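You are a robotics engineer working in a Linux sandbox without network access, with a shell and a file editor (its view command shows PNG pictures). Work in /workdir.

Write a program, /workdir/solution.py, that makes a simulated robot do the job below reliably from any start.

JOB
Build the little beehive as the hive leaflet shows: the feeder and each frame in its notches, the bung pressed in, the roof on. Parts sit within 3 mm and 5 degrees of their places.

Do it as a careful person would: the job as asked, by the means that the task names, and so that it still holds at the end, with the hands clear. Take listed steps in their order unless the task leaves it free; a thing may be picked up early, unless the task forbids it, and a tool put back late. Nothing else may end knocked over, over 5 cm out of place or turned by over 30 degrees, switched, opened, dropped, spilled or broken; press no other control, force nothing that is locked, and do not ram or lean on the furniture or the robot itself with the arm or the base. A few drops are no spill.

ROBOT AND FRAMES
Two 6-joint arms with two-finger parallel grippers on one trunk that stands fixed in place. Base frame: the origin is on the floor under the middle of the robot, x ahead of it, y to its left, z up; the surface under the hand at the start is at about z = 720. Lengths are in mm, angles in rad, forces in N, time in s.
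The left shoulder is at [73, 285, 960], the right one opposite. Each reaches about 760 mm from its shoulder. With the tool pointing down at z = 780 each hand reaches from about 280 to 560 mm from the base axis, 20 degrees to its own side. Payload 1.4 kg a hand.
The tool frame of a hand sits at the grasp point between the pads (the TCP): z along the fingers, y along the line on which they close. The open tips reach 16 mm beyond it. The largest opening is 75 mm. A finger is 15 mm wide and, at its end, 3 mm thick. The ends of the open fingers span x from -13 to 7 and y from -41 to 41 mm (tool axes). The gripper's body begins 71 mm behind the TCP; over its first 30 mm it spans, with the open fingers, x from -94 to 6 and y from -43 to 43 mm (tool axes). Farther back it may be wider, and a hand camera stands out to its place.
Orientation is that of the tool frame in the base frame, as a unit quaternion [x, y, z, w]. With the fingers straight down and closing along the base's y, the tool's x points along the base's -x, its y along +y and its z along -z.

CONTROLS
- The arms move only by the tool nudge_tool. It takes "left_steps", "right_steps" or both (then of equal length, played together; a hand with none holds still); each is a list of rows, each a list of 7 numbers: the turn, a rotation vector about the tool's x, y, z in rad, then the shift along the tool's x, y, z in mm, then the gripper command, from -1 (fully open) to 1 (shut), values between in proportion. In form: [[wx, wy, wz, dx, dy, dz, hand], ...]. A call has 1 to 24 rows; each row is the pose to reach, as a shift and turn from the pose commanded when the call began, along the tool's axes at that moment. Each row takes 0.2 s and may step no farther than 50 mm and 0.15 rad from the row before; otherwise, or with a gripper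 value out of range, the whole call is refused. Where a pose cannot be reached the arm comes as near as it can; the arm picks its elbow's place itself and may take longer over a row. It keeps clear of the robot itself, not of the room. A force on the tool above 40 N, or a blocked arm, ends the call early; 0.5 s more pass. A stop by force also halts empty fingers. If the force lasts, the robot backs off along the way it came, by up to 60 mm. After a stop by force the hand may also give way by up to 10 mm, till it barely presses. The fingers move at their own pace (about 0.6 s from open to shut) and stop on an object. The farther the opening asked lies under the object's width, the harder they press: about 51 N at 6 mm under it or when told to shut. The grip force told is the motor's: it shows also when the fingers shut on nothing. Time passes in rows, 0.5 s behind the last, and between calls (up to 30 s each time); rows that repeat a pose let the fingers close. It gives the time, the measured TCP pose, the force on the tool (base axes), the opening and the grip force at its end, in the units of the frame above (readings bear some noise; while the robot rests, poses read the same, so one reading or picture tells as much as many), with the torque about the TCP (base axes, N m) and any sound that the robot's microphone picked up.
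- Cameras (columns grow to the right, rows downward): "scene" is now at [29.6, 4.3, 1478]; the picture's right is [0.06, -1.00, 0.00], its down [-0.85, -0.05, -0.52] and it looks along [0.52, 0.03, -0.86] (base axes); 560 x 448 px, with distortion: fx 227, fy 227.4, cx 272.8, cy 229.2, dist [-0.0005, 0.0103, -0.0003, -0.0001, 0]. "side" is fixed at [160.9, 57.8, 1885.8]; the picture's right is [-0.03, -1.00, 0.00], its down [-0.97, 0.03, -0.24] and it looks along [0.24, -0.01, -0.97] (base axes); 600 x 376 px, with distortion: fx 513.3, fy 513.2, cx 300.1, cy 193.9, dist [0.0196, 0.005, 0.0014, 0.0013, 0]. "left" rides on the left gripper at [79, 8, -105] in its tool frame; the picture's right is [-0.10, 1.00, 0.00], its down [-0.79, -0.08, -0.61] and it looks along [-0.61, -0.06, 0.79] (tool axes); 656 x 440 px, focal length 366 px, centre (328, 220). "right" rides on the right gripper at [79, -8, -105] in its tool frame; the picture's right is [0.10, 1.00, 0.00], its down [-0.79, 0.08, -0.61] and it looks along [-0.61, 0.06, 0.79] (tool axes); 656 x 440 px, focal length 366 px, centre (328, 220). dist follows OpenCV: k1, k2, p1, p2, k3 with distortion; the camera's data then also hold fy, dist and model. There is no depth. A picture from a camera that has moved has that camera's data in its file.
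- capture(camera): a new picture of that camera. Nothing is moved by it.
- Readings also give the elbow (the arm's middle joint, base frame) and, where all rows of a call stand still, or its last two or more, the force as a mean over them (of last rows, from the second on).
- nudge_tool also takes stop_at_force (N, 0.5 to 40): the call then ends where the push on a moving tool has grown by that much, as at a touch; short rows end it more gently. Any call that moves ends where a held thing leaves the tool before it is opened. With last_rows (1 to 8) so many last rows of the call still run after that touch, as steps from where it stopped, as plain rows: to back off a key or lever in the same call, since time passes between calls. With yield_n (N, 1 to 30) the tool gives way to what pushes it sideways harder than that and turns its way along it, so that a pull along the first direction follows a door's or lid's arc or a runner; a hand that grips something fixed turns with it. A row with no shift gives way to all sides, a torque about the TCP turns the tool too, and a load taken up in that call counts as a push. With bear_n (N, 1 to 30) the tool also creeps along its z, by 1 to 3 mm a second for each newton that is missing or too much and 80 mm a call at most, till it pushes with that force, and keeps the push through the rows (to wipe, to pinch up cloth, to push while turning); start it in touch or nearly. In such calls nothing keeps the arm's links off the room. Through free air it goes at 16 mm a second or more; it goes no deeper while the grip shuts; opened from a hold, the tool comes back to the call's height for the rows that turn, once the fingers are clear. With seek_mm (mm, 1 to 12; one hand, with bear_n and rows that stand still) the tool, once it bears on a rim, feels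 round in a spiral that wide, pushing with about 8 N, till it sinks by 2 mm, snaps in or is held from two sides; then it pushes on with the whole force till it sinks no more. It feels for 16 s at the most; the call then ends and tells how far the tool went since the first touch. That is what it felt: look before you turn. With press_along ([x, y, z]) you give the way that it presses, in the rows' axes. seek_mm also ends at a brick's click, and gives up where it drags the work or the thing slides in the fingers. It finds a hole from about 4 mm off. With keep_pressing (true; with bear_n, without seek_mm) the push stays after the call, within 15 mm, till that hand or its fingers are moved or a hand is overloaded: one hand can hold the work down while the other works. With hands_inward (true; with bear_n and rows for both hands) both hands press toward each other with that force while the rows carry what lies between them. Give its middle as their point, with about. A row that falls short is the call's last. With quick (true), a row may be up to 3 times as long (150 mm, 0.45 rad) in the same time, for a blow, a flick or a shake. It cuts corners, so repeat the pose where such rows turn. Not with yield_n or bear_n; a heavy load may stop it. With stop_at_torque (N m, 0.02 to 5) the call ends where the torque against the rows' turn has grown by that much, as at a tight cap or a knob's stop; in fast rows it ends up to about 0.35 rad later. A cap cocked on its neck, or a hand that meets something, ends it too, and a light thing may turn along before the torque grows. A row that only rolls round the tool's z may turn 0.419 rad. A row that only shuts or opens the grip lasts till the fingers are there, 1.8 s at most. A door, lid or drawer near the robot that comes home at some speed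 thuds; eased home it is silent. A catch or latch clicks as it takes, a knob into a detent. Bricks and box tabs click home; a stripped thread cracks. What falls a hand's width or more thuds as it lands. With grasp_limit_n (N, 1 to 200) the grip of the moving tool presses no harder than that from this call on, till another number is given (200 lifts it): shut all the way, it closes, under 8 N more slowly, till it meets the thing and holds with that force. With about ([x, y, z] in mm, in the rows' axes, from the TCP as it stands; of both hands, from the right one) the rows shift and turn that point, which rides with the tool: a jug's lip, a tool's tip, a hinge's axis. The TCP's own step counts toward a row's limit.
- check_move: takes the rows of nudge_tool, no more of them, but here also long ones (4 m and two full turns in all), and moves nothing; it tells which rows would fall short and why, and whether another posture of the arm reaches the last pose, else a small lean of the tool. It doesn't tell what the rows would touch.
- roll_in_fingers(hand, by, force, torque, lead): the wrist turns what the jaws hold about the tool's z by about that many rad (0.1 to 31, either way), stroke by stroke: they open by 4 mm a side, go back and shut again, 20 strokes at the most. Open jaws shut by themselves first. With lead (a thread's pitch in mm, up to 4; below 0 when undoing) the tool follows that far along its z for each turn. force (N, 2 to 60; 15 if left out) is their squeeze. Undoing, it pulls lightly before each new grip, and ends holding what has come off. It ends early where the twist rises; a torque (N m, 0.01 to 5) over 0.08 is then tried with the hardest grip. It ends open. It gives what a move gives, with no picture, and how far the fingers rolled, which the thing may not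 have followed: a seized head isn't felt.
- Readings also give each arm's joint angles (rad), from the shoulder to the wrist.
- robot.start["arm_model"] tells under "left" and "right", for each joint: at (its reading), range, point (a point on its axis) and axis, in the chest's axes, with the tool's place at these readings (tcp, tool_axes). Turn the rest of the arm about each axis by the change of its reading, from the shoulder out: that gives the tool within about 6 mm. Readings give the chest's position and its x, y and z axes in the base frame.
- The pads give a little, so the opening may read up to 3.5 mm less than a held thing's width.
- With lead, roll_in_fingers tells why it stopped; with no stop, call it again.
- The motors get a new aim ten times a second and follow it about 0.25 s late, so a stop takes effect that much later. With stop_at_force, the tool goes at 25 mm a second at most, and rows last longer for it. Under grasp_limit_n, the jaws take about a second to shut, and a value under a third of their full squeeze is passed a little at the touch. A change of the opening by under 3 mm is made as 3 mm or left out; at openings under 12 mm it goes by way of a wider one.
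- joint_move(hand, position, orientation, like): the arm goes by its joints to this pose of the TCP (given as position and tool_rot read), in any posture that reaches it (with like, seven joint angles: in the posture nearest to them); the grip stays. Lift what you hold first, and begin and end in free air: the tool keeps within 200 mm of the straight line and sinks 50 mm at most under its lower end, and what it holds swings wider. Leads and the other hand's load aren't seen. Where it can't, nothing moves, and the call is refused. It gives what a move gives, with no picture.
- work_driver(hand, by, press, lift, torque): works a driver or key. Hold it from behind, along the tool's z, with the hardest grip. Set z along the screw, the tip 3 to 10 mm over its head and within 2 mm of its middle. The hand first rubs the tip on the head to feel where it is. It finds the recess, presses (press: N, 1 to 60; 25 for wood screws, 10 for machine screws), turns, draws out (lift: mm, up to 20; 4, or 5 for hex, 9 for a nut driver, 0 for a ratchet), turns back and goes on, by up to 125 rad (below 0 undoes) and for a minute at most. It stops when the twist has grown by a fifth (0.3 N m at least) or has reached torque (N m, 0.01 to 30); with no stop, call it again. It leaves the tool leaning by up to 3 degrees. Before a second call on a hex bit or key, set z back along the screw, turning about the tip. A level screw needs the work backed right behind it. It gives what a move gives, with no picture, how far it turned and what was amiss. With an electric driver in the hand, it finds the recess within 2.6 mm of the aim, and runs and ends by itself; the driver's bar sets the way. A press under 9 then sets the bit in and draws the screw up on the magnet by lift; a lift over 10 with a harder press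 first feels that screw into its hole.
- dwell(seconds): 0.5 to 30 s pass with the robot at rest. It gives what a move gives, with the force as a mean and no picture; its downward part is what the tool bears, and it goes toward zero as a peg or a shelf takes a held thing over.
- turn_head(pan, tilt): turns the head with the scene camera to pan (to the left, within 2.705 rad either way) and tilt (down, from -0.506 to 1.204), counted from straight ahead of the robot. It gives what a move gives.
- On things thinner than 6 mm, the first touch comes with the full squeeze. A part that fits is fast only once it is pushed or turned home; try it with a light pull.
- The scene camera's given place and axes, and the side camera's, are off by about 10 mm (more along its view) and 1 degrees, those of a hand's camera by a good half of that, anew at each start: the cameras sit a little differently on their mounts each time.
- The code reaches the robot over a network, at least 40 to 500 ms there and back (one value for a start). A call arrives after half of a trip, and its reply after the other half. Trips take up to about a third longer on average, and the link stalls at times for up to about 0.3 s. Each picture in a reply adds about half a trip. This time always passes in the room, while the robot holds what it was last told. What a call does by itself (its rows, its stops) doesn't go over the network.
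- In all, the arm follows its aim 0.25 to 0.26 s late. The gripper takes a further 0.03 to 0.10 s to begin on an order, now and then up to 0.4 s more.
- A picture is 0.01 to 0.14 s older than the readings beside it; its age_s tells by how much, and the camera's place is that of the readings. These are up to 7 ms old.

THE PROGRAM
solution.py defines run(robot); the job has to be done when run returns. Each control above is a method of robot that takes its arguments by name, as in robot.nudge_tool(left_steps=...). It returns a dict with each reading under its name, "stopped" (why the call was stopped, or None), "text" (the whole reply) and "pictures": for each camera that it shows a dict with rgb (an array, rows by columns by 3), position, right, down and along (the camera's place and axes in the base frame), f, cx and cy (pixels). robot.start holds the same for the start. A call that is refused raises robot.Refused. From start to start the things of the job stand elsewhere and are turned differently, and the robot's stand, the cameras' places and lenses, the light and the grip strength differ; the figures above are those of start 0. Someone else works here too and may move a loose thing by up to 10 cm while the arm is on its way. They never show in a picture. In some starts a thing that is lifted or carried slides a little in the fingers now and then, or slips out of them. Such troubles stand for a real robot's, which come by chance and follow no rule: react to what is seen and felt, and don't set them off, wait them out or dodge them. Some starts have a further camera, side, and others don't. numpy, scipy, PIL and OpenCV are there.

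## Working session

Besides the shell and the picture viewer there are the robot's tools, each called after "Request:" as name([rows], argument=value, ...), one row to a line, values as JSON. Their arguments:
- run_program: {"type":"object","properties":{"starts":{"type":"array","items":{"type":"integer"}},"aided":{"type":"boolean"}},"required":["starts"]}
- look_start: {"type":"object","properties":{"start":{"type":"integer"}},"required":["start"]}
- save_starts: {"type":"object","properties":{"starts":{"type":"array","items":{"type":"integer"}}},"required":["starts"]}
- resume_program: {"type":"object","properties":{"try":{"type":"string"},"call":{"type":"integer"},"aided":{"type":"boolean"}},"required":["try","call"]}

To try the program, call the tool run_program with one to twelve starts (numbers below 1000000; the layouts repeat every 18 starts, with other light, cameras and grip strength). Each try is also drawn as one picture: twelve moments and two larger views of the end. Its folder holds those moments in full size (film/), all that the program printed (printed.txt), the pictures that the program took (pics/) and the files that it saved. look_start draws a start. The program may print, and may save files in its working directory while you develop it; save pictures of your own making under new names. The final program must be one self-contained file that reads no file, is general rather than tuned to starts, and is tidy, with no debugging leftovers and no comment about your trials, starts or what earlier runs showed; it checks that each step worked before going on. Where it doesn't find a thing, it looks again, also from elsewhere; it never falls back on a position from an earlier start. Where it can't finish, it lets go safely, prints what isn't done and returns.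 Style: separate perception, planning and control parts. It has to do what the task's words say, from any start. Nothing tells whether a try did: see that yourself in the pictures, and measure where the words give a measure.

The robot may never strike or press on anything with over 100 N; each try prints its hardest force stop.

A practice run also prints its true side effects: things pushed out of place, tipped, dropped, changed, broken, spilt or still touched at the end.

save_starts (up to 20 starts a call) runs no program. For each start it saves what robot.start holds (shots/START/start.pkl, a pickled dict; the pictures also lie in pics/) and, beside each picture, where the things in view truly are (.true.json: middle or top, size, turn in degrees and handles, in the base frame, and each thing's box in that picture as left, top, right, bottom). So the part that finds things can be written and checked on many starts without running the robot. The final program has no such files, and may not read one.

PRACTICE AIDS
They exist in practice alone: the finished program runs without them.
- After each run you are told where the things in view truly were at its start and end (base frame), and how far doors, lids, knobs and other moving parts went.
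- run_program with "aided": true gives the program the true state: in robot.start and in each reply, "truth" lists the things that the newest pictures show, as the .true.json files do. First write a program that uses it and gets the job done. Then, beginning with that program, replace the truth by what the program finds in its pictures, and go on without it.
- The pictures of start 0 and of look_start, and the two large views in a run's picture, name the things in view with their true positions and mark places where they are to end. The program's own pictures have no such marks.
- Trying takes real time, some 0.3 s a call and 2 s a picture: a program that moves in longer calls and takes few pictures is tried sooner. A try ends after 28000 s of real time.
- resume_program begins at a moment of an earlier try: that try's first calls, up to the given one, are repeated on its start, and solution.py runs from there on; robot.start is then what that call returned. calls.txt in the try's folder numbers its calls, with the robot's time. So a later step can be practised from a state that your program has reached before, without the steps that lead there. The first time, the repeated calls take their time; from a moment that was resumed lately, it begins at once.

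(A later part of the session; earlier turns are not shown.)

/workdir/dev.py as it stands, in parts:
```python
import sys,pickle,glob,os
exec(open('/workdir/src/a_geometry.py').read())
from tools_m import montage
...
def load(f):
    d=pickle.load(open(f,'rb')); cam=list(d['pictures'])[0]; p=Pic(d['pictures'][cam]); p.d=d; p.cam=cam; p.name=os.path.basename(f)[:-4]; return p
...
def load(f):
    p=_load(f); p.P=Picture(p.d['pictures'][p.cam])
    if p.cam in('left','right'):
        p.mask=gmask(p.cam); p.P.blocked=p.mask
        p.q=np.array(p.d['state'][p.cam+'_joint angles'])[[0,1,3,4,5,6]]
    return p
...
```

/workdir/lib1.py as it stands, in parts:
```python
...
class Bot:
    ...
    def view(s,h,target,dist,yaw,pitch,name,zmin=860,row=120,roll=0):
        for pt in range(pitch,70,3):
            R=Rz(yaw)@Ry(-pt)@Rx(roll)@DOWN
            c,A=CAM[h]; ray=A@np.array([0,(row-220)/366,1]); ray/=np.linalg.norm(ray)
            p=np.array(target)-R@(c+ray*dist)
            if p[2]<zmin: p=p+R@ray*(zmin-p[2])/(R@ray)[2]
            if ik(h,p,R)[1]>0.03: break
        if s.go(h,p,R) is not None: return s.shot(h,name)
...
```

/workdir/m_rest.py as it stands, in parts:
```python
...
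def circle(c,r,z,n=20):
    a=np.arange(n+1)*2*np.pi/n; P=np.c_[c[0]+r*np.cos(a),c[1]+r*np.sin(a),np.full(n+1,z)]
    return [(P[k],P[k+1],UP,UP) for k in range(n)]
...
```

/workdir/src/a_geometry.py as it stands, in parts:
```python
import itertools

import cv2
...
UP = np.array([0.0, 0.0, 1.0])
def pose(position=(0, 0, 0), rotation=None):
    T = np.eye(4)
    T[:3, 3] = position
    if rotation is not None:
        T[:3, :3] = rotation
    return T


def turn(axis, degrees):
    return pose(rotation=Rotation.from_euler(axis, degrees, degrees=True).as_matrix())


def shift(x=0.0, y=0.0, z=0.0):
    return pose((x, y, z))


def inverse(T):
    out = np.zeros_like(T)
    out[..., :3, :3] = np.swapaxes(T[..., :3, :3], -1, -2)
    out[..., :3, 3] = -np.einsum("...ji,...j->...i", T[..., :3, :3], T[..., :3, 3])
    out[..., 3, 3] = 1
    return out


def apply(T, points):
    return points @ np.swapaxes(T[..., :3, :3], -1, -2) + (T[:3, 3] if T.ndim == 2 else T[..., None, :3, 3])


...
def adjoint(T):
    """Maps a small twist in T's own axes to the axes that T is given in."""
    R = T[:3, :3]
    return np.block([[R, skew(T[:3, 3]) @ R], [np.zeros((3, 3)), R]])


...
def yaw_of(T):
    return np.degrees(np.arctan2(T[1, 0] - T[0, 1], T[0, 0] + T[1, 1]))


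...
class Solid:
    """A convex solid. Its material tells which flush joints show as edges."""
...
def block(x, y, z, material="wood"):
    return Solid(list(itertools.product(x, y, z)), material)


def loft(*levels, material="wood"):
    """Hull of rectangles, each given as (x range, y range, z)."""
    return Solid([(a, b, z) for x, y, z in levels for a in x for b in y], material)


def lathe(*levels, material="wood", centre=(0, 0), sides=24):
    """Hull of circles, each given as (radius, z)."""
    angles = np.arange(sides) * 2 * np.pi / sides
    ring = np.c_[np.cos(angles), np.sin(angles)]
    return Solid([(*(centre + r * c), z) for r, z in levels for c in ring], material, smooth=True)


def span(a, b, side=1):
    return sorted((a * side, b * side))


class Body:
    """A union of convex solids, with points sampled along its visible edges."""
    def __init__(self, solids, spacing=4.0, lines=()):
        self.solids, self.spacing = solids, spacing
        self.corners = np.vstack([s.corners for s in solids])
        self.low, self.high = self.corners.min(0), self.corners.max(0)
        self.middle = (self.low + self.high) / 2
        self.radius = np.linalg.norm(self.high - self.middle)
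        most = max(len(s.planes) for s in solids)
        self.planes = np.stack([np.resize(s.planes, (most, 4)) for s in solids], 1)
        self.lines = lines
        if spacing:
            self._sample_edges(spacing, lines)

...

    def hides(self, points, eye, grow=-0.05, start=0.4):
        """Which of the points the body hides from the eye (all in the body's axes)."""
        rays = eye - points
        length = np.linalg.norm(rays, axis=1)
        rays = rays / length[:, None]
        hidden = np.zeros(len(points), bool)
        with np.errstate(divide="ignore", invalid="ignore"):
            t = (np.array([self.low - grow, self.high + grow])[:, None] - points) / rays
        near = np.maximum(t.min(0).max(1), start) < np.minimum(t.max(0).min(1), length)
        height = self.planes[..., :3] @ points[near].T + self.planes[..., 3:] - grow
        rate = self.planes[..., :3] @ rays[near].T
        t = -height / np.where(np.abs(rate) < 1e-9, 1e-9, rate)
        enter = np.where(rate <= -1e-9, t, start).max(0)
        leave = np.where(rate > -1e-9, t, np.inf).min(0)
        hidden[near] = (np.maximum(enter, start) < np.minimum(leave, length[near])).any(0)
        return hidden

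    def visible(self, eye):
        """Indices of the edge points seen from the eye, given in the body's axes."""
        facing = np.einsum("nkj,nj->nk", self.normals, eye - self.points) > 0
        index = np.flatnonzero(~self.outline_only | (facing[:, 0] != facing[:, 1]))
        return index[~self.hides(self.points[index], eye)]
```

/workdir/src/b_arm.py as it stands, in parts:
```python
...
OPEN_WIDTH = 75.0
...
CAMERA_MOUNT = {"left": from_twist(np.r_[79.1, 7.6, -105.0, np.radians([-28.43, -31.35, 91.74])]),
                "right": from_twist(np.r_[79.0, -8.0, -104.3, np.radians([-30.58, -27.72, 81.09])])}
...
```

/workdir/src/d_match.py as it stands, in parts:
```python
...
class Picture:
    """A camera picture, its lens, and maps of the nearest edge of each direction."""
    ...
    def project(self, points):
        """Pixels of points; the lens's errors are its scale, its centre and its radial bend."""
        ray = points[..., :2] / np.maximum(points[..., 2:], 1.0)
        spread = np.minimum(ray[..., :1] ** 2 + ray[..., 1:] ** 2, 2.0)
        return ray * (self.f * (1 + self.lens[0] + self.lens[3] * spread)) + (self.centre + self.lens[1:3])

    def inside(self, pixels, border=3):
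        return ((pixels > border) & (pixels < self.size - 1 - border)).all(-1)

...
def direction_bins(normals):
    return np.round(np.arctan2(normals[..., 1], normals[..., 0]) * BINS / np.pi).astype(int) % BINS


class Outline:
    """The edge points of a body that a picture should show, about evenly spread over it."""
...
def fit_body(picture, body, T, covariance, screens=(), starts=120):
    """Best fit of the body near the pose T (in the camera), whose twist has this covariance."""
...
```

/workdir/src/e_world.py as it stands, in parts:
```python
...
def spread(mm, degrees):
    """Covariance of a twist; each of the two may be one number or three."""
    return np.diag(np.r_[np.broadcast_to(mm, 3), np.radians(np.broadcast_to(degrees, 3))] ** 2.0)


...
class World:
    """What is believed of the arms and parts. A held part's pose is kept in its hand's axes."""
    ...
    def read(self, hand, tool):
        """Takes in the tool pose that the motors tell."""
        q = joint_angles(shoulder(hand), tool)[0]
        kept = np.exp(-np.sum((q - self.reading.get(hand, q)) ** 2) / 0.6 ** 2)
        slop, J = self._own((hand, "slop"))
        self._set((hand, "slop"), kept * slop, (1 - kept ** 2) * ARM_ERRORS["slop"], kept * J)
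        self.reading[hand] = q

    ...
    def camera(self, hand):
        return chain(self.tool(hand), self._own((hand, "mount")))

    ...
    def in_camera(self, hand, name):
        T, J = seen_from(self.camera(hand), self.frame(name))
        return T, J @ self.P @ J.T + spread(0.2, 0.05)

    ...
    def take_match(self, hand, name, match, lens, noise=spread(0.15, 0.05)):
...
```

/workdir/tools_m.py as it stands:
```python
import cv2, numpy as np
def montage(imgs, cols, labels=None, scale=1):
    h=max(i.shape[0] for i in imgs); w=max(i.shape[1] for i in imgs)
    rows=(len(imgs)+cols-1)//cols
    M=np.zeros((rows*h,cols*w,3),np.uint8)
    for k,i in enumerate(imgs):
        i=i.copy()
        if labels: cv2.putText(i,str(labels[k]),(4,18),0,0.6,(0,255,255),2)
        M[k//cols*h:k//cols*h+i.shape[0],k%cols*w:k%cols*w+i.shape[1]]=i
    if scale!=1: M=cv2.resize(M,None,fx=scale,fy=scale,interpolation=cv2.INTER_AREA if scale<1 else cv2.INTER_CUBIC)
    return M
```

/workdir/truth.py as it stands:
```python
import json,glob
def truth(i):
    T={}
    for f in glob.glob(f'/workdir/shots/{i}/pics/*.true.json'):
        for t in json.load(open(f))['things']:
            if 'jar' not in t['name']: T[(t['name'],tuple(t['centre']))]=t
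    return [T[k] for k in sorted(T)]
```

View /workdir/v/a.png

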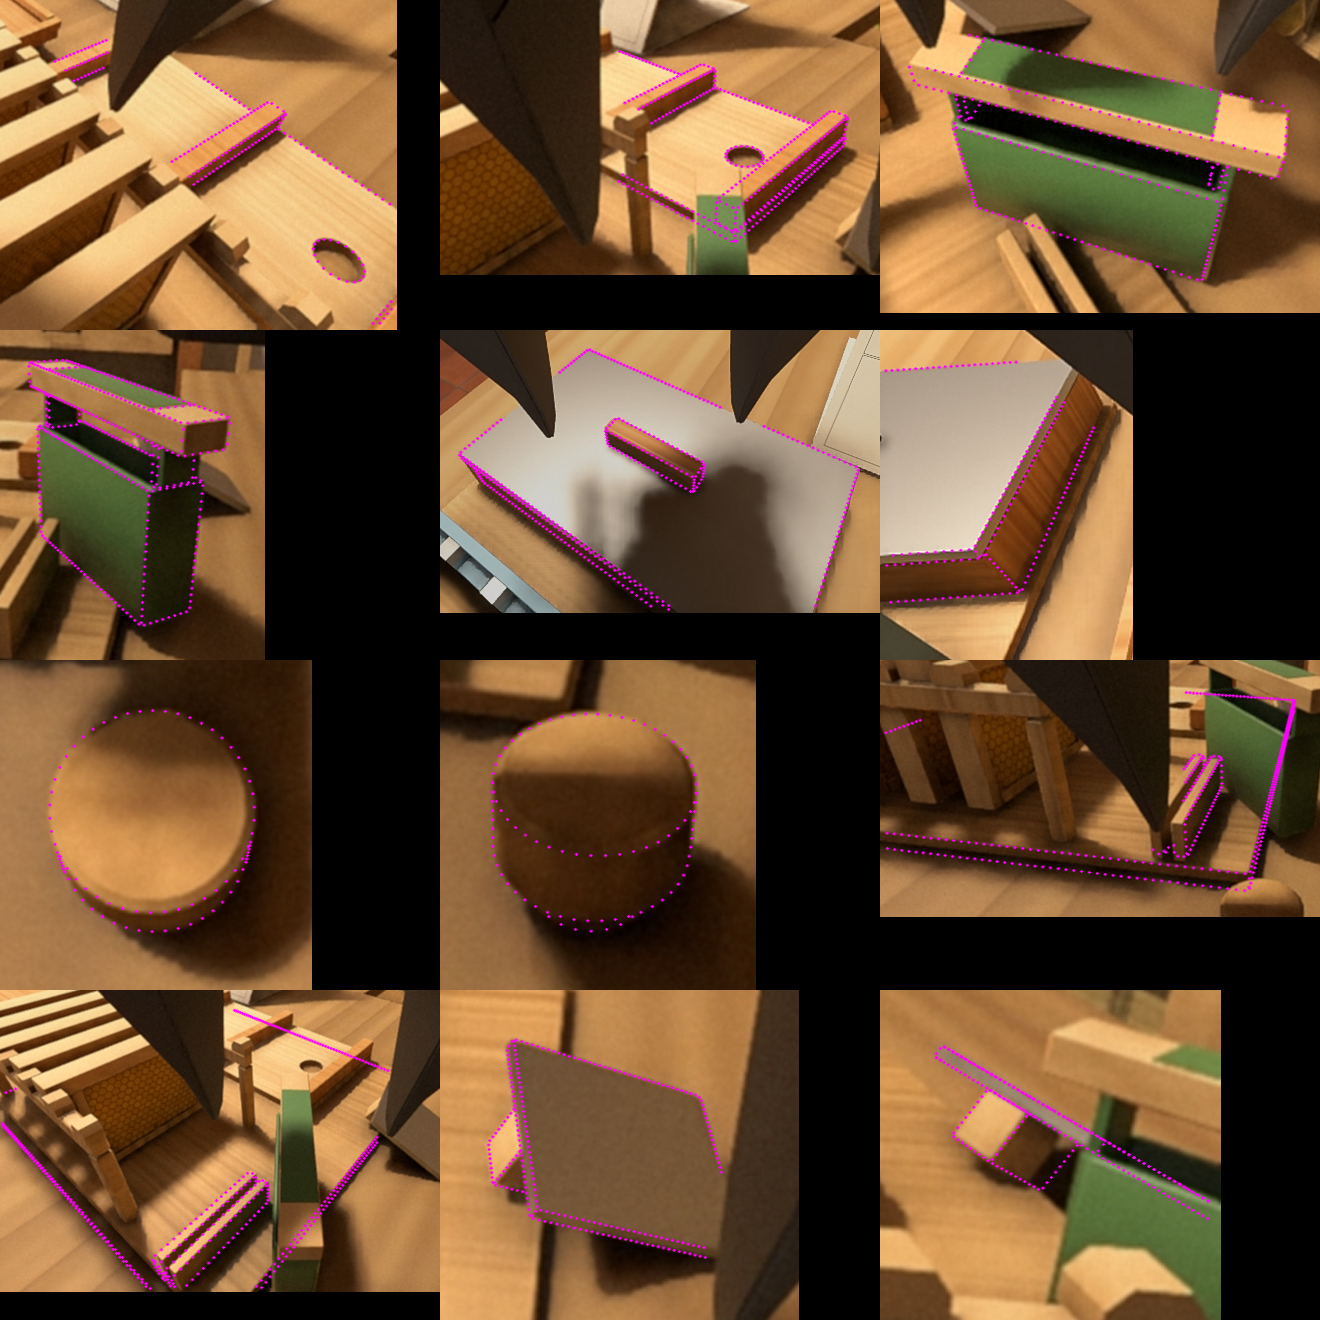

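```bash
cd /workdir; python - <<'E'
from truth import truth
print([[ (t['tilt'],t['centre'][2]) for t in truth(i) if 'slide' in t['name']] for i in range(18)])
s=open('src/a_geometry.py').read()
s=s.replace("import itertools\n","import copy\nimport functools\nimport itertools\n")
s=s.replace('''        self.lines = lines
''','''        bounds = np.array([(s.corners.min(0), s.corners.max(0)) for s in solids])
        self.box_middles, self.box_halves = bounds.mean(1), (bounds[:, 1] - bounds[:, 0]) / 2
        self.lines = lines
''')
s=s.replace('''    def hides(self''','''    def keep_edges(self, keep):
        for name in ("points", "along", "normals", "outline_only", "edge"):
            setattr(self, name, getattr(self, name)[keep])

    def distance(self, points, limit):
        """Distance of points from the solids' bounding boxes (below zero inside), no more than limit."""
        out = np.array(np.broadcast_to(limit, len(points)), float)
        near = np.flatnonzero((np.abs(points - self.middle) - (self.high - self.middle)).max(1) < out)
        over = np.abs(points[near, None] - self.box_middles) - self.box_halves
        outside = np.sqrt((np.maximum(over, 0) ** 2).sum(2)) + np.minimum(over.max(2), 0)
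        out[near] = np.minimum(out[near], outside.min(1))
        return out

    def hides(self''')
s=s.replace('''def span(a, b''','''def moved(solids, T):
    return [Solid(apply(T, s.corners), s.material, s.smooth) for s in solids]


def span(a, b''')
open('src/a_geometry.py','w').write(s)
E
cat >> src/b_arm.py <<'E'


# A finger's sections from tip to root: z, back and front in x, thickness.
FINGER = np.array([(15.8, -5.4, 5.3, 2.74), (3.2, -16.9, 5.9, 4.47), (-13.0, -27.6, 6.7, 6.7), (-53.8, -54.7, 8.4, 21.9)])
FINGER_LEVELS = (15.8, 11, 6, 1, -5, -13, -21, -30, -42, -53.8)
# Rounded bars of the arm: link (6 is the tool), the two ends, radius.
ARM_BARS = ((1, (0, 0, 110), (0, 0, 264), 46), (2, (0, 0, 0), (-60, 0, 60), 46), (2, (-60, 0, 60), (-60, 0, 245), 42),
            (3, (0, 0, 0), (0, 0, -74), 42), (3, (0, 0, -74), (70, 0, -74), 36),
            (6, (-44, 0, -115), (-44, 0, -190), 33), (6, (-83, 0, -100), (-83, 0, -105), 17),
            (6, (-16, 0, -128), (75, 0, -128), 11), (6, (85, -8, -122), (85, 8, -122), 19))


def finger_section(z):
    return [np.interp(-z, -FINGER[:, 0], FINGER[:, k]) for k in (1, 2, 3)]


def finger_solids(width, levels):
    sections = [(z, *finger_section(z)) for z in levels]
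    return [loft(*[((back, front), span(width / 2, width / 2 + thick, side), z) for z, back, front, thick in pair])
            for side in (1, -1) for pair in zip(sections, sections[1:])]


@functools.lru_cache(maxsize=None)
def finger_outline(width):
    """The fingers as their own camera sees them."""
    body = Body(finger_solids(width, FINGER[:, 0]), 1.5)
    x, y, z = body.points.T
    joint = np.isclose(z[:, None], FINGER[1:, 0]).any(1)
    body.keep_edges((z > -50) & ~joint & ~((np.abs(y) < width / 2 + 0.01) & (x > 3) & (z < 15.7)))
    body.outline_only[:] = True
    return body


@functools.lru_cache(maxsize=None)
def gripper_body(width):
    roots = [block((-98, 8), span(width / 2, width / 2 + 23, side), (-70, -54)) for side in (1, -1)]
    return Body(finger_solids(width, FINGER_LEVELS) + roots + [block((-98, 8), (-43, 43), (-95, -62))], 0)


LINK_BODIES = [(link, Body([block(*np.c_[np.minimum(a, b) - 0.9 * r, np.maximum(a, b) + 0.9 * r])], 0))
               for link, a, b, r in ARM_BARS]


@functools.lru_cache(maxsize=None)
def arm_balls(width):
    """Balls that fill an arm: rows of link, centre and radius."""
    balls = [(link, *centre, r) for link, a, b, r in ARM_BARS
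             for centre in np.linspace(a, b, 2 + int(np.linalg.norm(np.subtract(a, b)) / r))]
    balls += [(6, x, y, -80, 17) for x in np.linspace(-85, -5, 5) for y in (-30, 0, 30)]
    for side in (1, -1):
        balls += [(6, x, side * (width / 2 + 11), -64, 13) for x in np.linspace(-88, -2, 7)]
        for z in FINGER_LEVELS:
            back, front, thick = finger_section(z)
            balls += [(6, x, side * (width / 2 + y), z, 0) for y in (0, thick)
                      for x in np.linspace(back, front, 2 + int((front - back) / 13))]
    return np.array(balls)
E
cat > src/c_parts.py <<'E'
# ======================================================================================
# The parts: shapes, ways to grip them, ways they can lie. Axes: x away from the robot,
# y along the hive to the left, z up, as the part sits in the finished hive.
# ======================================================================================

TABLE, BOARD = 720.0, 730.0
NOTCHES = 85.0 - 34 * np.arange(6)
DECK, LEDGE, BOX_HEIGHT, RACK_LEDGE = 30.0, 92.0, 105.0, 76.0
CROWN_THICKNESS, CROWN_HEIGHT, HOLE = 8.0, 26.0, (0.0, -85.0)
PLUG_LENGTH, ROOF_DEPTH = 9.7, 38.0
X, Y = np.array([1.0, 0.0, 0.0]), np.array([0.0, 1.0, 0.0])
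BOTH = (1, -1)
HALF_TURN = (pose(), turn("z", 180))


class Grasp:
    """A tool pose in the part's axes, with the part's width there and the opening to come with."""

    def __init__(self, T, width, opening, cost):
        self.T, self.width, self.opening, self.cost = T, width, opening, cost


def pinches(tip, across, down, width, pitches, shifts=(0,), room=8.0, cost=0.0, shift_cost=0.02):
    """Grasps that close along `across`, with the fingertips as far `down` as the point `tip`."""
    grasps = []
    for sign, pitch, offset in itertools.product(BOTH, pitches, shifts):
        upright = pose(tip, np.c_[np.cross(sign * across, down), sign * across, down])
        s, c = np.sin(np.radians(pitch)), np.cos(np.radians(pitch))
        lowest = max(z * c + x * s for z, back, front, _ in FINGER[:2] for x in (back, front))
        T = upright @ shift(offset + 8 * s, 0, -lowest) @ turn("y", -pitch)
        grasps.append(Grasp(T, width, min(OPEN_WIDTH, width + 2 * room),
                            cost + (pitch / 60) ** 2 + shift_cost * abs(offset)))
    return grasps


class Part:
    def __init__(self, solids, mass=0.0, grasps=(), rests=(pose(),), alike=(pose(),), spacing=4.0, lines=(),
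                 wobble=3.0):
        self.body = Body(solids, spacing, lines)
        self.mass, self.grasps, self.alike, self.wobble = mass, list(grasps), alike, wobble
        self.rests = [shift(z=-apply(T, self.body.corners)[:, 2].min()) @ T for T in rests]
        skin, self.patches = [], []
        for solid, middle, half in zip(solids, self.body.box_middles, self.body.box_halves):
            grid = np.array(list(itertools.product(*[np.linspace(-1, 1, 2 + int(h / 10)) for h in half])))
            skin.append(middle + half * grid[np.abs(grid).max(1) == 1])
            for axis, side, a, b in itertools.product(range(3), BOTH, (-0.6, 0, 0.6), (-0.5, 0.5)):
                if solid.material in COLOURS and np.prod(half) / half[axis] > 100:
                    point = middle + half * np.roll([side, a, b], axis) + 0.2 * side * np.eye(3)[axis]
                    self.patches.append((point, solid.material))
        skin = np.vstack(skin)
        self.skin = skin[np.unique((skin / 7).round(), axis=0, return_index=True)[1]]


COLOURS = ("paint", "metal", "comb")


def tooth(x, y, z, material):
    """One of the bevelled teeth between two notches."""
    return loft((x, (y - 7.25, y + 7.25), z), (x, (y - 7.25, y + 7.25), z + 4.8), (x, (y - 4.4, y + 4.4), z + 9.1),
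                material=material)


def make_floor():
    def rim(x, y, top_x, top_y):
        return loft((x, y, DECK), (x, y, 33.6), (top_x, top_y, 38))

    long = (-123.1, 123.1)
    solids = [block((-77.6, 77.6), (-130.5, 130.5), (20.5, DECK)), rim((67.5, 77.5), long, (70.2, 77.5), long),
              block((-115.7, -77.7), (-59.6, 59.6), (18.8, 28.5), "landing")]
    for s in BOTH:
        solids += [rim((-77.5, 77.5), span(123.1, 133, s), (-77.5, 77.5), span(125.8, 133, s)),
                   rim((-77.5, -67.5), span(49.9, 123.1, s), (-77.5, -70.2), span(49.9, 123.1, s)),
                   block((-76.9, 76.9), span(83.6, 113.5, s), (0, 20.5))]
    return Part(solids, wobble=0.1)


def make_box():
    inner, top = (-108.3, 108.3), BOX_HEIGHT
    solids = [block((52.6, 66.5), inner, (0, LEDGE), "paint"), block((-66.5, -52.6), inner, (12, LEDGE), "paint"),
              block((-66.8, -66.5), (-96, -66), (46.5, 76.5), "paper")]
    grasps = []
    for s in BOTH:
        post, plate = span(34.2, 43.2, s), span(27.2, 43.2, s)
        solids += [block((-66.5, 66.5), span(108.3, 122, s), (0, top), "paint"),
                   block(span(60.6, 66.5, s), inner, (LEDGE, top), "paint"),
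                   block((-66.5, -52.6), span(25, 108.3, s), (0, 12), "paint"),
                   loft(((-72, -66.5), post, 0), ((-72, -66.5), post, 40), ((-72, -66.5), span(35.7, 41.7, s), 44.6),
                        material="tin"),
                   loft(((-74.5, -72), plate, 0), ((-74.5, -72), plate, 39), ((-74.5, -73.5), plate, 44.7),
                        material="tin")]
        solids += [tooth(span(52.6, 60.6, s), 34 * k, LEDGE, "tin") for k in range(-3, 4)]
        grasps += pinches((59.55 * s, 0, 60), X, -UP, 13.9, range(-24, 49, 12), (0, -15, 15), room=14, shift_cost=0.04)
        grasps += pinches((0, 115.15 * s, 60), Y, -UP, 13.7, range(0, 49, 12), room=14, cost=2.0)
    return Part(solids, 0.35, grasps)


def top_bar_grasps(body_width):
    """The grasps that frames and feeder share: by the bar, by the body, and by the ends of the bar."""
    grasps = pinches((0, 0, -9), Y, -UP, 18, range(-10, 71, 10), (0, 20, -20), room=4.5)
    grasps += pinches((0, 0, -48), Y, UP, body_width, (0, 30), cost=0.5)
    for s in BOTH:
        grasps += pinches((26 * s, 0, -42), Y, -s * X, body_width, (-30, 0, 30), cost=0.5)
    return grasps


def frame_solids():
    return [block((-59.3, 59.3), (-9, 9), (0, 10.3), "bar"), block((-41.4, 41.4), (-7.9, 7.9), (-70.3, -63.2)),
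            block((-41.4, 41.4), (-6, 6), (-63.2, 0), "comb"),
            *[block(span(41.4, 47.4, s), (-7.9, 7.9), (-70.3, 0)) for s in BOTH]]


def make_frame():
    grasps = top_bar_grasps(15.8)
    for s, end in itertools.product(BOTH, BOTH):
        grasps += pinches((56.5 * end, -5 * s, 5.15), UP, -s * Y, 10.3, (0,), room=6, cost=1.5)
    return Part(frame_solids(), 0.04, grasps, (pose(), turn("x", 90)), HALF_TURN, 3.0)


def make_feeder():
    solids = [block((-59.3, 59.3), (-9.1, 9.1), (0, 10.3)), block((-46.6, 46.6), (-11.6, 11.6), (-70.3, -15.5), "paint"),
              *[block(span(42, 45, s), (-7.7, 7.7), (-15.5, 0), "paint") for s in BOTH]]
    grasps = top_bar_grasps(23.2)
    for s in BOTH:
        grasps += pinches((0, -7 * s, 5.15), UP, -s * Y, 10.3, (-15, 0, 15, 30), (0, 15, -15), room=5, cost=0.7)
    label = [((40 * s, -9.1, 10.3), (40 * s, 9.1, 10.3), UP, UP) for s in BOTH]
    part = Part(solids, 0.05, grasps, (pose(), turn("x", 90)), HALF_TURN, 3.0, label)
    part.patches += [(np.array([x, 0, 10.5]), "paint") for x in np.linspace(-32, 32, 8)]
    return part


def rack_solids():
    solids = [block((-75, 225), (-200, 110), (-10, 0), "board"), block((-67.2, 9.6), (-156.2, -150.6), (0, 20.3)),
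              block((-67.2, 9.6), (-167.3, -161.3), (0, 20.3))]
    for s in BOTH:
        x = span(52.2, 62.5, s)
        solids += [block(x, (-106.5, 106.5), (65.7, RACK_LEDGE), "rail")]
        solids += [tooth(x, y, RACK_LEDGE, "wood") for y in (-101.5, -68, -34, 0, 34, 68, 101.5)]
        solids += [block(span(53.4, 62, s), span(98.6, 107, t), (0, 65.7)) for t in BOTH]
    return solids


def make_full_rack():
    solids = rack_solids()[1:]
    for y in NOTCHES[:5]:
        solids += moved(frame_solids(), shift(0, y, RACK_LEDGE))
    return Part(solids, wobble=0.2)


def make_slide():
    plate = (0, 4)
    solids = [loft((plate, (-30.5, 30.5), 0), (plate, (-33, 33), 2.5), (plate, (-33, 33), 76), material="metal"),
              block((-20, 0), (-9, 9), (57, 75))]
    grasps = pinches((-2.5, 0, 66), Y, X, 18, range(-60, 61, 15), room=9)
    grasps += pinches((-2.5, 0, 66), UP, X, 18, (-30, 0, 30), room=9, cost=0.5)
    for z, cost in ((28, 0.3), (38, 0.0), (50, 0.2), (62, 0.5)):
        grasps += pinches((-6, 0, z), Y, -X, 66, range(-45, 61, 15), cost=cost)
    rests = (turn("y", -71), turn("y", -90), turn("y", 90))
    return Part(solids, 0.06, grasps, rests, spacing=2.0, wobble=9.0)


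def make_crown():
    t = CROWN_THICKNESS
    solids = [block((-66.5, 66.5), (-122, 122), (0, t), "ply"),
              *[block((-65, 65), (y - 6.7, y + 6.7), (t, CROWN_HEIGHT)) for y in (-114.5, 0, 114.5)]]
    angles = np.linspace(0, 2 * np.pi, 25)
    ring = np.c_[HOLE[0] + 12.5 * np.cos(angles), HOLE[1] + 12.5 * np.sin(angles), np.full(25, t)]
    grasps = pinches((0, 0, t + 2.5), Y, -UP, 13.4, range(-30, 61, 10), (0, 15, -15), room=12)
    return Part(solids, 0.15, grasps, lines=[(a, b, UP, UP) for a, b in zip(ring, ring[1:])])


def make_bung():
    solids = [lathe((16, PLUG_LENGTH), (16, 23)), lathe((10, 0), (12.5, 3), (12.5, PLUG_LENGTH))]
    turns = [turn("z", a) for a in range(0, 360, 15)]
    grasps = [grasp for T in turns[:12] for grasp in pinches((0, 0, 11.5), T[:3, 1], -UP, 32, range(0, 46, 15), room=7)]
    return Part(solids, 0.005, grasps, alike=turns, spacing=2.0)


def make_roof():
    solids = [block((-76.5, 76.5), (-132, 132), (39, 46), "metal"), block((-75.5, 75.5), (-131, 131), (0, 39)),
              block((-7.1, 7.1), (-39, 39), (46, 65.5))]
    grasps = pinches((0, 0, 48), X, -UP, 14.2, range(-35, 56, 5), (0, 10, -10), room=14, shift_cost=0.05)
    return Part(solids, 0.3, grasps, alike=HALF_TURN)


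PARTS = {"floor": make_floor(), "box": make_box(), "slide": make_slide(), "feeder": make_feeder(),
         "frame": make_frame(), "crown": make_crown(), "bung": make_bung(), "roof": make_roof(),
         "rack": Part(rack_solids()), "stock": make_full_rack()}
FRAMES = [f"frame {k}" for k in range(1, 6)]


def part_of(name):
    return PARTS[name.split()[0]]
E
cat > src/f_search.py <<'E'
# ======================================================================================
# Perception III: searching a picture for a part that may lie anywhere
# ======================================================================================

CELL = 3.0


def colour_map(picture, material):
    """How well each pixel's hue suits a material, judged against the wood that fills most of the picture."""
    log = cv2.GaussianBlur(np.log(picture.rgb.astype(np.float32) + 6), (0, 0), 1.2)
    red, yellow = log[..., 0] - log[..., 1], log[..., 1] - log[..., 2]
    wooden = (red > 0.15) & (yellow > 0.25) & (picture.rgb[..., 0] > 70)
    if wooden.sum() > 500:
        red, yellow = red - np.median(red[wooden]), yellow - np.median(yellow[wooden])
    else:
        red, yellow = red - 0.35, yellow - 0.5
    lead = {"paint": -red - 0.25, "metal": np.minimum(-yellow - 0.08, red + 0.45), "comb": yellow - 0.25}[material]
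    return (0.5 + 0.5 * np.tanh(lead / 0.1)) * (picture.rgb.max(2) > 25)


class View:
    """A picture with its camera's pose and what stands in its way."""

    def __init__(self, picture, camera, doubt, screens):
        self.picture, self.camera, self.doubt, self.screens = picture, camera, doubt, screens
        self.colour = functools.lru_cache(maxsize=None)(functools.partial(colour_map, picture))

    def sees(self, points):
        """Pixels of points given in the camera, and which of them show."""
        pixels = self.picture.project(points)
        shown = (points[:, 2] > 20) & self.picture.inside(pixels)
        for screen, S, grow in self.screens:
            back = inverse(S)
            shown[shown] = ~screen.hides(apply(back, points[shown]), back[:3, 3], grow, start=2.5)
        return pixels, shown

    def colour_fit(self, part, T):
        """Share of the part's coloured faces that show their colour; None where none are in sight."""
        if not part.patches:
            return None
        points = np.array([point for point, _ in part.patches])
        pixels, shown = self.sees(apply(T, points))
        shown &= ~part.body.hides(points, inverse(T)[:3, 3])
        rows, columns = self.picture.index(pixels)
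        values = [self.colour(part.patches[k][1])[rows[k], columns[k]] for k in np.flatnonzero(shown)]
        return float(np.mean(values)) if len(values) > 2 else None

    def edge_evidence(self):
        """Per direction and pixel: how much nearer an edge is than usual, leaving out the edges of known things."""
        maps = self.picture.maps
        near = maps[..., 2] * np.exp(-(maps[..., 0] ** 2 + maps[..., 1] ** 2) / 12.0)
        evidence = np.array([n - 0.6 * cv2.blur(n, (25, 25)) for n in near])
        covered = np.zeros(evidence.shape[1:], np.uint8)
        for body, S, grow in self.screens:
            if body.spacing:
                outline = Outline(self.picture, body, S, spacing=0.1)
                for (u, v), (a, b), number in zip(outline.pixels, outline.normals, direction_bins(outline.normals)):
                    cv2.line(evidence[number], (int(u + 3 * b), int(v - 3 * a)), (int(u - 3 * b), int(v + 3 * a)), 0, 5)
            else:
                for solid in body.solids:
                    corners = apply(S, solid.corners)
                    if (corners[:, 2] > 5).any():
                        hull = cv2.convexHull(np.clip(self.picture.project(corners), -3000, 3000).astype(np.int32))
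                        cv2.fillConvexPoly(covered, hull, 1)
        return evidence, cv2.dilate(covered, np.ones((7, 7), np.uint8)) > 0


def top_features(part, rest):
    """Edge points (with their directions) and colour patches that show from above when the part lies so."""
    body = part.body
    eyes = [apply(inverse(rest), np.array([400.0 * a, 400.0 * b, 1000])) for a in BOTH for b in BOTH]
    votes = sum(np.bincount(body.visible(eye), minlength=len(body.points)) for eye in eyes)
    index = np.flatnonzero(votes >= 3)
    index = index[np.argsort((index * 0.618034) % 1)[:110]]
    patches = [(apply(rest, point), material) for point, material in part.patches
               if not any(body.hides(point[None], eye)[0] for eye in eyes)]
    return apply(rest, body.points[index]), body.along[index] @ rest[:3, :3].T, patches


def sweep(view, evidence, covered, part, rest, low, high, count):
    """Tries the part, lying so, at every turn and every place between two corners; gives the best poses."""
    picture, back = view.picture, inverse(view.camera)
    rest = pose(-apply(rest, part.body.middle) * [1, 1, 0]) @ rest
    points, along, patches = top_features(part, rest)
    border = int(np.linalg.norm(apply(rest, part.body.corners)[:, :2], axis=1).max() / CELL) + 2
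    xs, ys = (np.arange(low[k] - border * CELL, high[k] + border * CELL, CELL) for k in (0, 1))
    ground = np.dstack([*np.meshgrid(xs, ys, indexing="ij"), np.zeros((len(xs), len(ys)))])

    @functools.lru_cache(maxsize=None)
    def level(z):
        seen = apply(back, ground + z * UP)
        pixels = picture.project(seen)
        index = picture.index(pixels)
        return seen[..., :2] / seen[..., 2:], index, (seen[..., 2] > 20) & picture.inside(pixels) & ~covered[index]

    @functools.lru_cache(maxsize=None)
    def edge_layer(z, heading, slope):
        ray, index, shown = level(z)
        way = back[:3, :3] @ (turn("z", heading) @ turn("y", -slope))[:3, 0]
        bins = direction_bins((way[:2] - ray * way[2])[..., ::-1] * [-1, 1])
        return np.where(shown, evidence[(bins, *index)], 0.1).astype(np.float32)

    @functools.lru_cache(maxsize=None)
    def colour_layer(z, material):
        _, index, shown = level(z)
        return np.where(shown, view.colour(material)[index], 0.15).astype(np.float32)

    def window(layer, point):
        i, j = (border + np.round(point[:2] / CELL)).astype(int)
        return layer[i:i + len(xs) - 2 * border, j:j + len(ys) - 2 * border]

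    upright = rest[2, 2] ** 2 > 0.99
    yaws = np.arange(0, 360 / (len(part.alike) if upright else 1), min(15, 1.3 * np.degrees(1 / border)))
    best = np.full((len(xs) - 2 * border, len(ys) - 2 * border), -1, np.float32)
    best_yaw = np.zeros_like(best)
    for yaw in yaws:
        R = turn("z", yaw)[:3, :3]
        score = np.zeros_like(best)
        for point, way in zip(points @ R.T, along @ R.T):
            heading, slope = np.round(np.degrees([np.arctan2(way[1], way[0]), np.arcsin(np.clip(way[2], -1, 1))]) / 15)
            if heading % 24 >= 12:
                slope = -slope
            score += window(edge_layer(4 * round(point[2] / 4), 15 * (heading % 12), 15 * slope), point)
        score /= len(points)
        for point, material in patches:
            score += 0.3 / len(patches) * window(colour_layer(8 * round(point[2] / 8), material), R @ point)
        best_yaw[score > best] = yaw
        best = np.maximum(best, score)
    peaks = np.argwhere(best >= cv2.dilate(best, np.ones((7, 7), np.uint8)))
    peaks = peaks[np.argsort(-best[tuple(peaks.T)])[:count]]
    return [(float(best[i, j]), shift(xs[border + i], ys[border + j]) @ turn("z", best_yaw[i, j]) @ rest)
            for i, j in peaks]


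def lying_doubt(part, T, mm=3.0, degrees=2.5):
    """Covariance of a part that was found lying at about T: it may stand on a board or lean on its edge."""
    tilt = part.wobble
    A = adjoint(inverse(T) @ pose(apply(T, part.body.middle)))
    return A @ spread((mm, mm, min(6.0, 2.5 * tilt)), (tilt, tilt, degrees)) @ A.T


def search(view, part, rests, low, high, fits=5):
    """Poses of the part that suit the picture, the best first, each with its rating."""
    evidence, covered = view.edge_evidence()
    guesses = [guess for rest in rests for guess in sweep(view, evidence, covered, part, rest, low, high, fits)]
    found = []
    for _, guess in sorted(guesses, key=lambda g: -g[0])[:fits]:
        T = inverse(view.camera) @ guess
        A = adjoint(inverse(T))
        height = adjoint(inverse(guess))[:, 2:3]
        slip = A @ view.doubt @ A.T
        level = np.eye(6) - np.outer(*[adjoint(inverse(guess))[:, 0]] * 2) - np.outer(*[adjoint(inverse(guess))[:, 1]] * 2)
        covariance = lying_doubt(part, guess) + level @ slip @ level.T
        match = fit_body(view.picture, part.body, T, covariance, view.screens, starts=100)
        found.append((rating(view, part, match), match))
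    return sorted(found, key=lambda f: -f[0])


def rating(view, part, match):
    """One figure for how sure a match is: its edges, how much of it shows, and its colours."""
    if match.count < 8:
        return 0.0
    colour = view.colour_fit(part, match.T)
    return (match.score * match.count + 0.3 * 25) / (match.count + 25) + (0 if colour is None else 0.25 * (colour - 0.6))
E
cat > lib.py <<'E'
import sys,pickle,glob,os,time,json
for f in sorted(glob.glob('/workdir/src/*.py')): exec(compile(open(f).read(),f,'exec'))
from tools_m import montage
from truth import truth
np.set_printoptions(precision=2,suppress=True,linewidth=170)
DEG=np.array([1,1,1,57.3,57.3,57.3])
NAME={'hive floor':'floor','hive box':'box','entrance slide':'slide','syrup feeder':'feeder','comb frame':'frame','crown board':'crown','cork bung':'bung','hive roof':'roof','frame board':'rack'}
def overlay(view,items,scale=1.0):
    im=cv2.resize(view.picture.rgb[...,::-1],None,fx=scale,fy=scale,interpolation=cv2.INTER_CUBIC)
    for body,T,*c in items:
        for u in (Outline(view.picture,body,T,view.screens,spacing=3).pixels+.5)*scale-.5: cv2.circle(im,tuple((u*16).astype(int)),14,c[0] if c else (255,0,255),-1,cv2.LINE_AA,4)
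    return np.ascontiguousarray(im[::-1,::-1])
E
cat > t3.py <<'E'
from lib import *
for i in map(int,sys.argv[1:]):
    st=pickle.load(open(f'shots/{i}/start.pkl','rb')); W=World(); TT=truth(i)
    for h,names in (('left',['floor']),('right',['stock'])):
        P=Picture(st['pictures'][h]); W.read(h,P.told_pose@inverse(CAMERA_MOUNT[h])); w=round(st[h+'_width'],1)
        T,C=W.in_camera(h,h); m=fit_body(P,finger_outline(w),T,C,starts=300); W.take_match(h,h,m,P.lens)
        cam,J=W.camera(h); v=View(P,cam,J@W.P@J.T,[(gripper_body(round(w)),inverse(W.value[h,'mount']),2)])
        print(i,h,'fing %.2f'%m.score,end=' ')
        for n in names:
            t=time.time(); part=PARTS[n]
            R=search(v,part,[shift(z=730 if n=='stock' else 720)],(200,-450),(700,250))
            tr=[t for t in TT if NAME.get(t['name'])==('rack' if n=='stock' else n)][0]
            print(n,'%.1fs'%(time.time()-t),tr['centre'][:2],[('%.2f'%r,m.count,*(cam@m.T)[:2,3].round().astype(int).tolist(),round(yaw_of(cam@m.T))) for r,m in R[:3]])
E
python t3.py 0 1 2 3 4 5 6 7
```

```text
[[(62, 731.0)], [(71, 725.0)], [(103, 741.0)], [(80, 728.0)], [(71, 725.0)], [(71, 725.0)], [(71, 725.0)], [(71, 725.0)], [(75, 728.0)], [(80, 728.0)], [(71, 725.0)], [(92, 743.0)], [(71, 735.0)], [(71, 725.0)], [(71, 725.0)], [(80, 728.0)], [(80, 728.0)], [(71, 725.0)]]
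0 left fing 0.88 floor 1.7s [495.0, 50.0] [('0.85', 460, 518, 19, 0), ('0.60', 471, 602, 15, -2), ('0.60', 511, 492, -247, 1)]
0 right fing 0.82 stock 2.6s [509.0, -270.0] [('0.75', 1220, 410, -241, -2), ('0.70', 1207, 411, -240, 179), ('0.65', 1246, 409, -273, -1)]
1 left fing 0.87 floor 1.7s [545.0, 0.0] [('0.82', 534, 570, -8, 1), ('0.74', 495, 570, -8, -179), ('0.72', 492, 584, -12, -180)]
1 right fing 0.85 Traceback (most recent call last):
  File "/workdir/t3.py", line 12, in <module>
    tr=[t for t in TT if NAME.get(t['name'])==('rack' if n=='stock' else n)][0]
       ~~~~~~~~~~~~~~~~~~~~~~~~~~~~~~~~~~~~~~~~~~~~~~~~~~~~~~~~~~~~~~~~~~~~~^^^
IndexError: list index out of range
```

```bash
cd /workdir; cat > tr.py <<'E'
# true poses (my part frames) from the truth lists, for offline checks only
from lib import *
def true_poses(i):
    TT=truth(i%18)+truth(i%18+18); D={}
    fr=sorted({tuple(t['centre']):t for t in TT if t['name']=='comb frame'}.values(),key=lambda t:-t['centre'][1])
    fr=[t for k,t in enumerate(fr) if k==0 or abs(t['centre'][1]-fr[k-1]['centre'][1])>10]
    for t in TT:
        n=NAME.get(t['name'])
        if n in(None,'frame','rack'): continue
        p=PARTS[n]; c=np.array(t['centre'],float)
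        if n=='feeder': R=turn('z',t['yaw']+90)@turn('x',t['tilt'] if t['tilt']>60 else 0)
        elif n=='slide': R=turn('z',t['yaw']+90)@turn('y',-t['tilt'])
        else: R=turn('z',t['yaw']+90)
        D[n]=pose(c)@R@pose(-p.body.middle)
    for k,t in enumerate(fr): D[f'frame {k+1}']=pose(t['centre'])@turn('z',t['yaw']+90)@pose(-PARTS['frame'].body.middle)
    D['rack']=D['frame 1']@shift(0,-85,-76); D['rack'][2,3]=730
    return D
if __name__=='__main__':
    for i in range(18):
        D=true_poses(i); print(i,len(D),' '.join('%s(%d,%d,%d|%d)'%(n[:3],*D[n][:3,3],yaw_of(D[n])) for n in ('floor','box','roof','rack','crown','feeder','slide','bung') if n in D))
E
python tr.py
cat > t3.py <<'E'
from tr import *
for i in map(int,sys.argv[1:]):
    st=pickle.load(open(f'shots/{i}/start.pkl','rb')); W=World(); D=true_poses(i); print(i,end=' ')
    for h,n in (('left','floor'),('right','stock')):
        P=Picture(st['pictures'][h]); W.read(h,P.told_pose@inverse(CAMERA_MOUNT[h])); w=round(st[h+'_width'],1)
        T,C=W.in_camera(h,h); m=fit_body(P,finger_outline(w),T,C,starts=300); W.take_match(h,h,m,P.lens)
        cam,J=W.camera(h); v=View(P,cam,J@W.P@J.T,[(gripper_body(round(w)),inverse(W.value[h,'mount']),2)])
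        R=search(v,PARTS[n],[shift(z=730 if n=='stock' else 720)],(200,-450),(700,250)); Tt=D['rack' if n=='stock' else n]
        print('| f%.2f'%m.score,' '.join('%.2f(%d,%d,%d)'%(r,*((cam@m.T)-Tt)[:2,3],yaw_of(inverse(Tt)@cam@m.T)) for r,m in R[:2]),end=' ')
    print()
E
export OMP_NUM_THREADS=1 OPENBLAS_NUM_THREADS=1; python t3.py $(seq 0 17) > v/o1.txt & python t3.py $(seq 18 35) > v/o2.txt; wait; cat v/o1.txt v/o2.txt
```

```text
0 13 flo(514,50,720|0) box(398,394,729|-3) roo(581,384,730|-3) rac(428,-221,730|-2) cro(590,-242,730|-2) fee(429,-413,800|36) sli(566,-481,720|-80) bun(319,-428,719|-95)
1 13 flo(564,0,720|0) box(453,330,729|3) roo(718,397,729|141) rac(458,-275,730|0) cro(620,-290,730|0) fee(480,-453,800|-153) sli(425,-531,720|169) bun(356,-493,719|-22)
2 13 flo(564,50,720|0) box(427,361,729|5) roo(610,379,730|5) rac(458,-225,730|0) cro(631,-308,730|-169) fee(458,-455,790|-9) sli(413,-391,757|1) bun(364,-180,719|19)
3 13 flo(414,50,720|0) box(301,474,729|163) roo(555,420,727|-176) rac(332,-213,730|-1) cro(495,-230,730|-1) fee(332,-299,806|-1) sli(421,-373,729|87) bun(242,-464,719|153)
4 13 flo(564,50,720|0) box(434,376,729|-4) roo(673,427,728|180) rac(441,-215,730|1) cro(604,-230,730|1) fee(442,-301,806|1) sli(372,-94,720|-42) bun(597,-409,729|154)
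5 13 flo(514,0,720|0) box(396,347,729|-1) roo(632,374,730|-106) rac(443,-277,730|-1) cro(666,-336,730|85) fee(540,-517,796|-86) sli(361,-560,720|-104) bun(646,-185,729|80)
6 13 flo(564,50,720|0) box(451,397,729|-5) roo(634,383,730|-5) rac(465,-229,730|1) cro(656,-378,730|18) fee(639,-183,800|-34) sli(390,-357,720|10) bun(488,-326,729|-153)
7 13 flo(464,0,720|0) box(340,337,729|1) roo(559,428,727|-147) rac(358,-275,730|0) cro(520,-290,730|0) fee(496,-513,790|-149) sli(280,-578,720|-123) bun(262,-397,719|141)
8 13 flo(564,50,720|0) box(401,426,729|-13) roo(677,453,729|148) rac(457,-233,730|2) cro(643,-265,730|-171) fee(461,-318,806|2) sli(377,-416,725|105) bun(380,-362,721|92)
9 13 flo(464,50,720|0) box(363,386,729|0) roo(594,437,730|50) rac(375,-220,730|-2) cro(536,-241,730|-2) fee(416,-481,790|-19) sli(330,-431,729|6) bun(260,-277,719|-158)
10 13 flo(514,0,720|0) box(391,327,729|4) roo(574,339,730|4) rac(424,-265,730|-2) cro(586,-286,730|-2) fee(299,-429,790|-108) sli(468,-514,720|-22) bun(312,-166,719|149)
11 13 flo(464,-50,720|0) box(326,353,729|12) roo(579,358,729|-24) rac(358,-325,730|0) cro(520,-340,730|0) fee(283,-154,790|-136) sli(354,-484,752|-168) bun(339,-539,721|-172)
12 13 flo(414,50,720|0) box(256,382,729|178) roo(524,394,730|-100) rac(308,-225,730|0) cro(498,-340,730|27) fee(308,-310,806|0) sli(506,-124,730|17) bun(210,-401,719|-166)
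13 13 flo(414,50,720|0) box(266,392,729|-5) roo(505,443,728|-1) rac(312,-217,730|1) cro(527,-281,730|-93) fee(201,-277,790|-75) sli(371,-541,720|-103) bun(438,-397,729|-151)
14 13 flo(514,0,720|0) box(394,332,729|-7) roo(641,375,730|64) rac(408,-275,730|0) cro(585,-350,730|180) fee(399,-542,790|-82) sli(553,-544,720|-5) bun(307,-246,719|-117)
15 13 flo(464,0,720|0) box(329,328,729|1) roo(533,395,729|-5) rac(357,-293,730|9) cro(547,-315,730|-178) fee(352,-547,732|-144) sli(316,-346,729|15) bun(382,-414,729|-15)
16 13 flo(464,50,720|0) box(346,381,729|-4) roo(530,370,730|-4) rac(370,-213,730|-3) cro(531,-238,730|-3) fee(257,-227,790|97) sli(369,-424,729|24) bun(380,-315,729|128)
17 12 box(528,352,729|-2) roo(687,326,730|-1) rac(525,-272,730|-1) cro(684,-315,730|-1) fee(389,-170,790|-88) sli(397,-551,720|-140) bun(400,-279,719|-93)
0 | f0.88 0.85(3,-31,0) 0.60(88,-34,-1) | f0.82 0.75(-18,-19,0) 0.70(-17,-17,-179) 
1 | f0.87 0.82(5,-7,0) 0.74(5,-8,-178) | f0.85 0.43(-4,-180,-89) 0.37(-33,-177,-91) 
2 | f0.81 0.74(-12,-13,-1) 0.61(-29,-16,-2) | f0.88 0.73(-4,-3,-2) 0.70(-3,31,177) 
3 | f0.87 0.82(3,-7,-2) 0.64(-4,-10,177) | f0.90 0.85(-2,-9,2) 0.81(-1,-8,-177) 
4 | f0.86 0.72(-12,19,-5) 0.56(139,-75,-7) | f0.86 0.86(8,-9,-4) 0.83(9,-8,175) 
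5 | f0.90 0.77(13,5,178) 0.67(-10,0,178) | f0.85 0.81(2,-13,-1) 0.77(2,-12,178) 
6 | f0.89 0.85(1,-9,-2) 0.76(6,-14,177) | f0.89 0.83(18,-1,-4) 0.76(18,-1,175) 
7 | f0.88 0.83(-4,11,1) 0.73(-3,-7,2) | f0.91 0.80(-2,0,1) 0.72(-3,33,-178) 
8 | f0.87 0.84(0,-19,-2) 0.70(-7,-18,178) | f0.86 0.83(4,-16,0) 0.39(-14,-153,-98) 
9 | f0.87 0.83(-4,-7,0) 0.63(-8,-9,-179) | f0.86 0.78(0,2,-1) 0.70(2,36,178) 
10 | f0.86 0.81(3,-3,0) 0.54(-30,-241,-1) | f0.89 0.84(6,2,5) 0.78(5,36,-174) 
11 | f0.86 0.80(-1,-5,4) 0.68(-14,-14,0) | f0.90 0.78(-4,14,0) 0.72(-4,48,179) 
12 | f0.84 0.81(-2,-20,-1) 0.66(-2,-20,178) | f0.90 0.82(-5,4,0) 0.68(-5,-29,0) 
13 | f0.88 0.80(-5,2,0) 0.59(-8,3,-178) | f0.87 0.80(12,-4,4) 0.74(9,30,-175) 
14 | f0.84 0.79(1,13,-175) 0.77(3,10,3) | f0.85 0.86(-1,2,2) 0.75(-2,2,-177) 
15 | f0.86 0.74(3,-2,0) 0.57(0,6,-179) | f0.91 0.87(-3,1,-1) 0.77(-8,35,178) 
16 | f0.81 0.76(-2,4,0) 0.63(-2,4,-179) | f0.88 0.71(-20,0,2) 0.62(-19,35,-177) 
17 18 | f0.91 0.76(6,-26,0) 0.67(10,-30,-176) | f0.87 0.84(-13,-11,0) 0.78(-13,-10,-179) 
19 | f0.88 0.84(2,-9,0) 0.69(16,-6,-178) | f0.85 0.24(-85,-153,108) 0.23(-121,-154,89) 
20 | f0.91 0.65(-24,-7,0) 0.64(-22,-4,179) | f0.80 0.73(-5,-4,-1) 0.67(-5,29,-1) 
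21 | f0.89 0.84(4,-5,-2) 0.68(4,-5,178) | f0.88 0.82(1,-8,2) 0.76(1,26,-177) 
22 | f0.88 0.75(-18,16,-3) 0.53(-203,16,177) | f0.80 0.83(10,-15,-4) 0.81(11,-14,175) 
23 | f0.84 0.63(-15,2,179) 0.59(-14,13,176) | f0.92 0.88(5,-10,-1) 0.81(6,23,178) 
24 | f0.87 0.78(1,-15,-2) 0.66(-10,-9,-1) | f0.90 0.77(16,0,-4) 0.69(15,0,176) 
25 | f0.86 0.73(-3,13,1) 0.60(-3,13,-178) | f0.88 0.78(-4,0,1) 0.69(-5,34,-178) 
26 | f0.89 0.51(-196,14,177) 0.48(-187,87,177) | f0.88 0.86(11,14,0) 0.78(11,14,-179) 
27 | f0.89 0.84(-10,-4,1) 0.63(-19,-1,-178) | f0.87 0.82(1,2,-1) 0.75(1,2,178) 
28 | f0.87 0.82(1,-5,0) 0.60(47,-3,1) | f0.87 0.88(4,0,5) 0.80(2,35,-174) 
29 | f0.86 0.79(-3,-7,3) 0.62(-4,-9,-176) | f0.84 0.78(-2,12,-1) 0.72(-1,46,178) 
30 | f0.88 0.85(0,-20,-1) 0.63(-2,-20,178) | f0.91 0.82(-5,2,0) 0.78(-4,-31,0) 
31 | f0.88 0.78(-3,2,0) 0.64(-3,2,-178) | f0.95 0.86(24,9,4) 0.69(25,-24,4) 
32 | f0.87 0.87(1,9,3) 0.71(0,9,-175) | f0.89 0.86(-2,2,1) 0.80(-3,36,-178) 
33 | f0.87 0.86(3,-5,0) 0.73(3,-5,-179) | f0.90 0.84(-7,2,0) 0.76(-12,36,179) 
34 | f0.88 0.81(-3,1,0) 0.64(-15,-2,-1) | f0.85 0.88(-14,2,2) 0.79(-14,2,-177) 
35 Traceback (most recent call last):
  File "/workdir/t3.py", line 8, in <module>
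    R=search(v,PARTS[n],[shift(z=730 if n=='stock' else 720)],(200,-450),(700,250)); Tt=D['rack' if n=='stock' else n]
                                                                                        ~^^^^^^^^^^^^^^^^^^^^^^^^^^^^^
KeyError: 'floor'
Traceback (most recent call last):
  File "/workdir/t3.py", line 8, in <module>
    R=search(v,PARTS[n],[shift(z=730 if n=='stock' else 720)],(200,-450),(700,250)); Tt=D['rack' if n=='stock' else n]
                                                                                        ~^^^^^^^^^^^^^^^^^^^^^^^^^^^^^
KeyError: 'floor'
```

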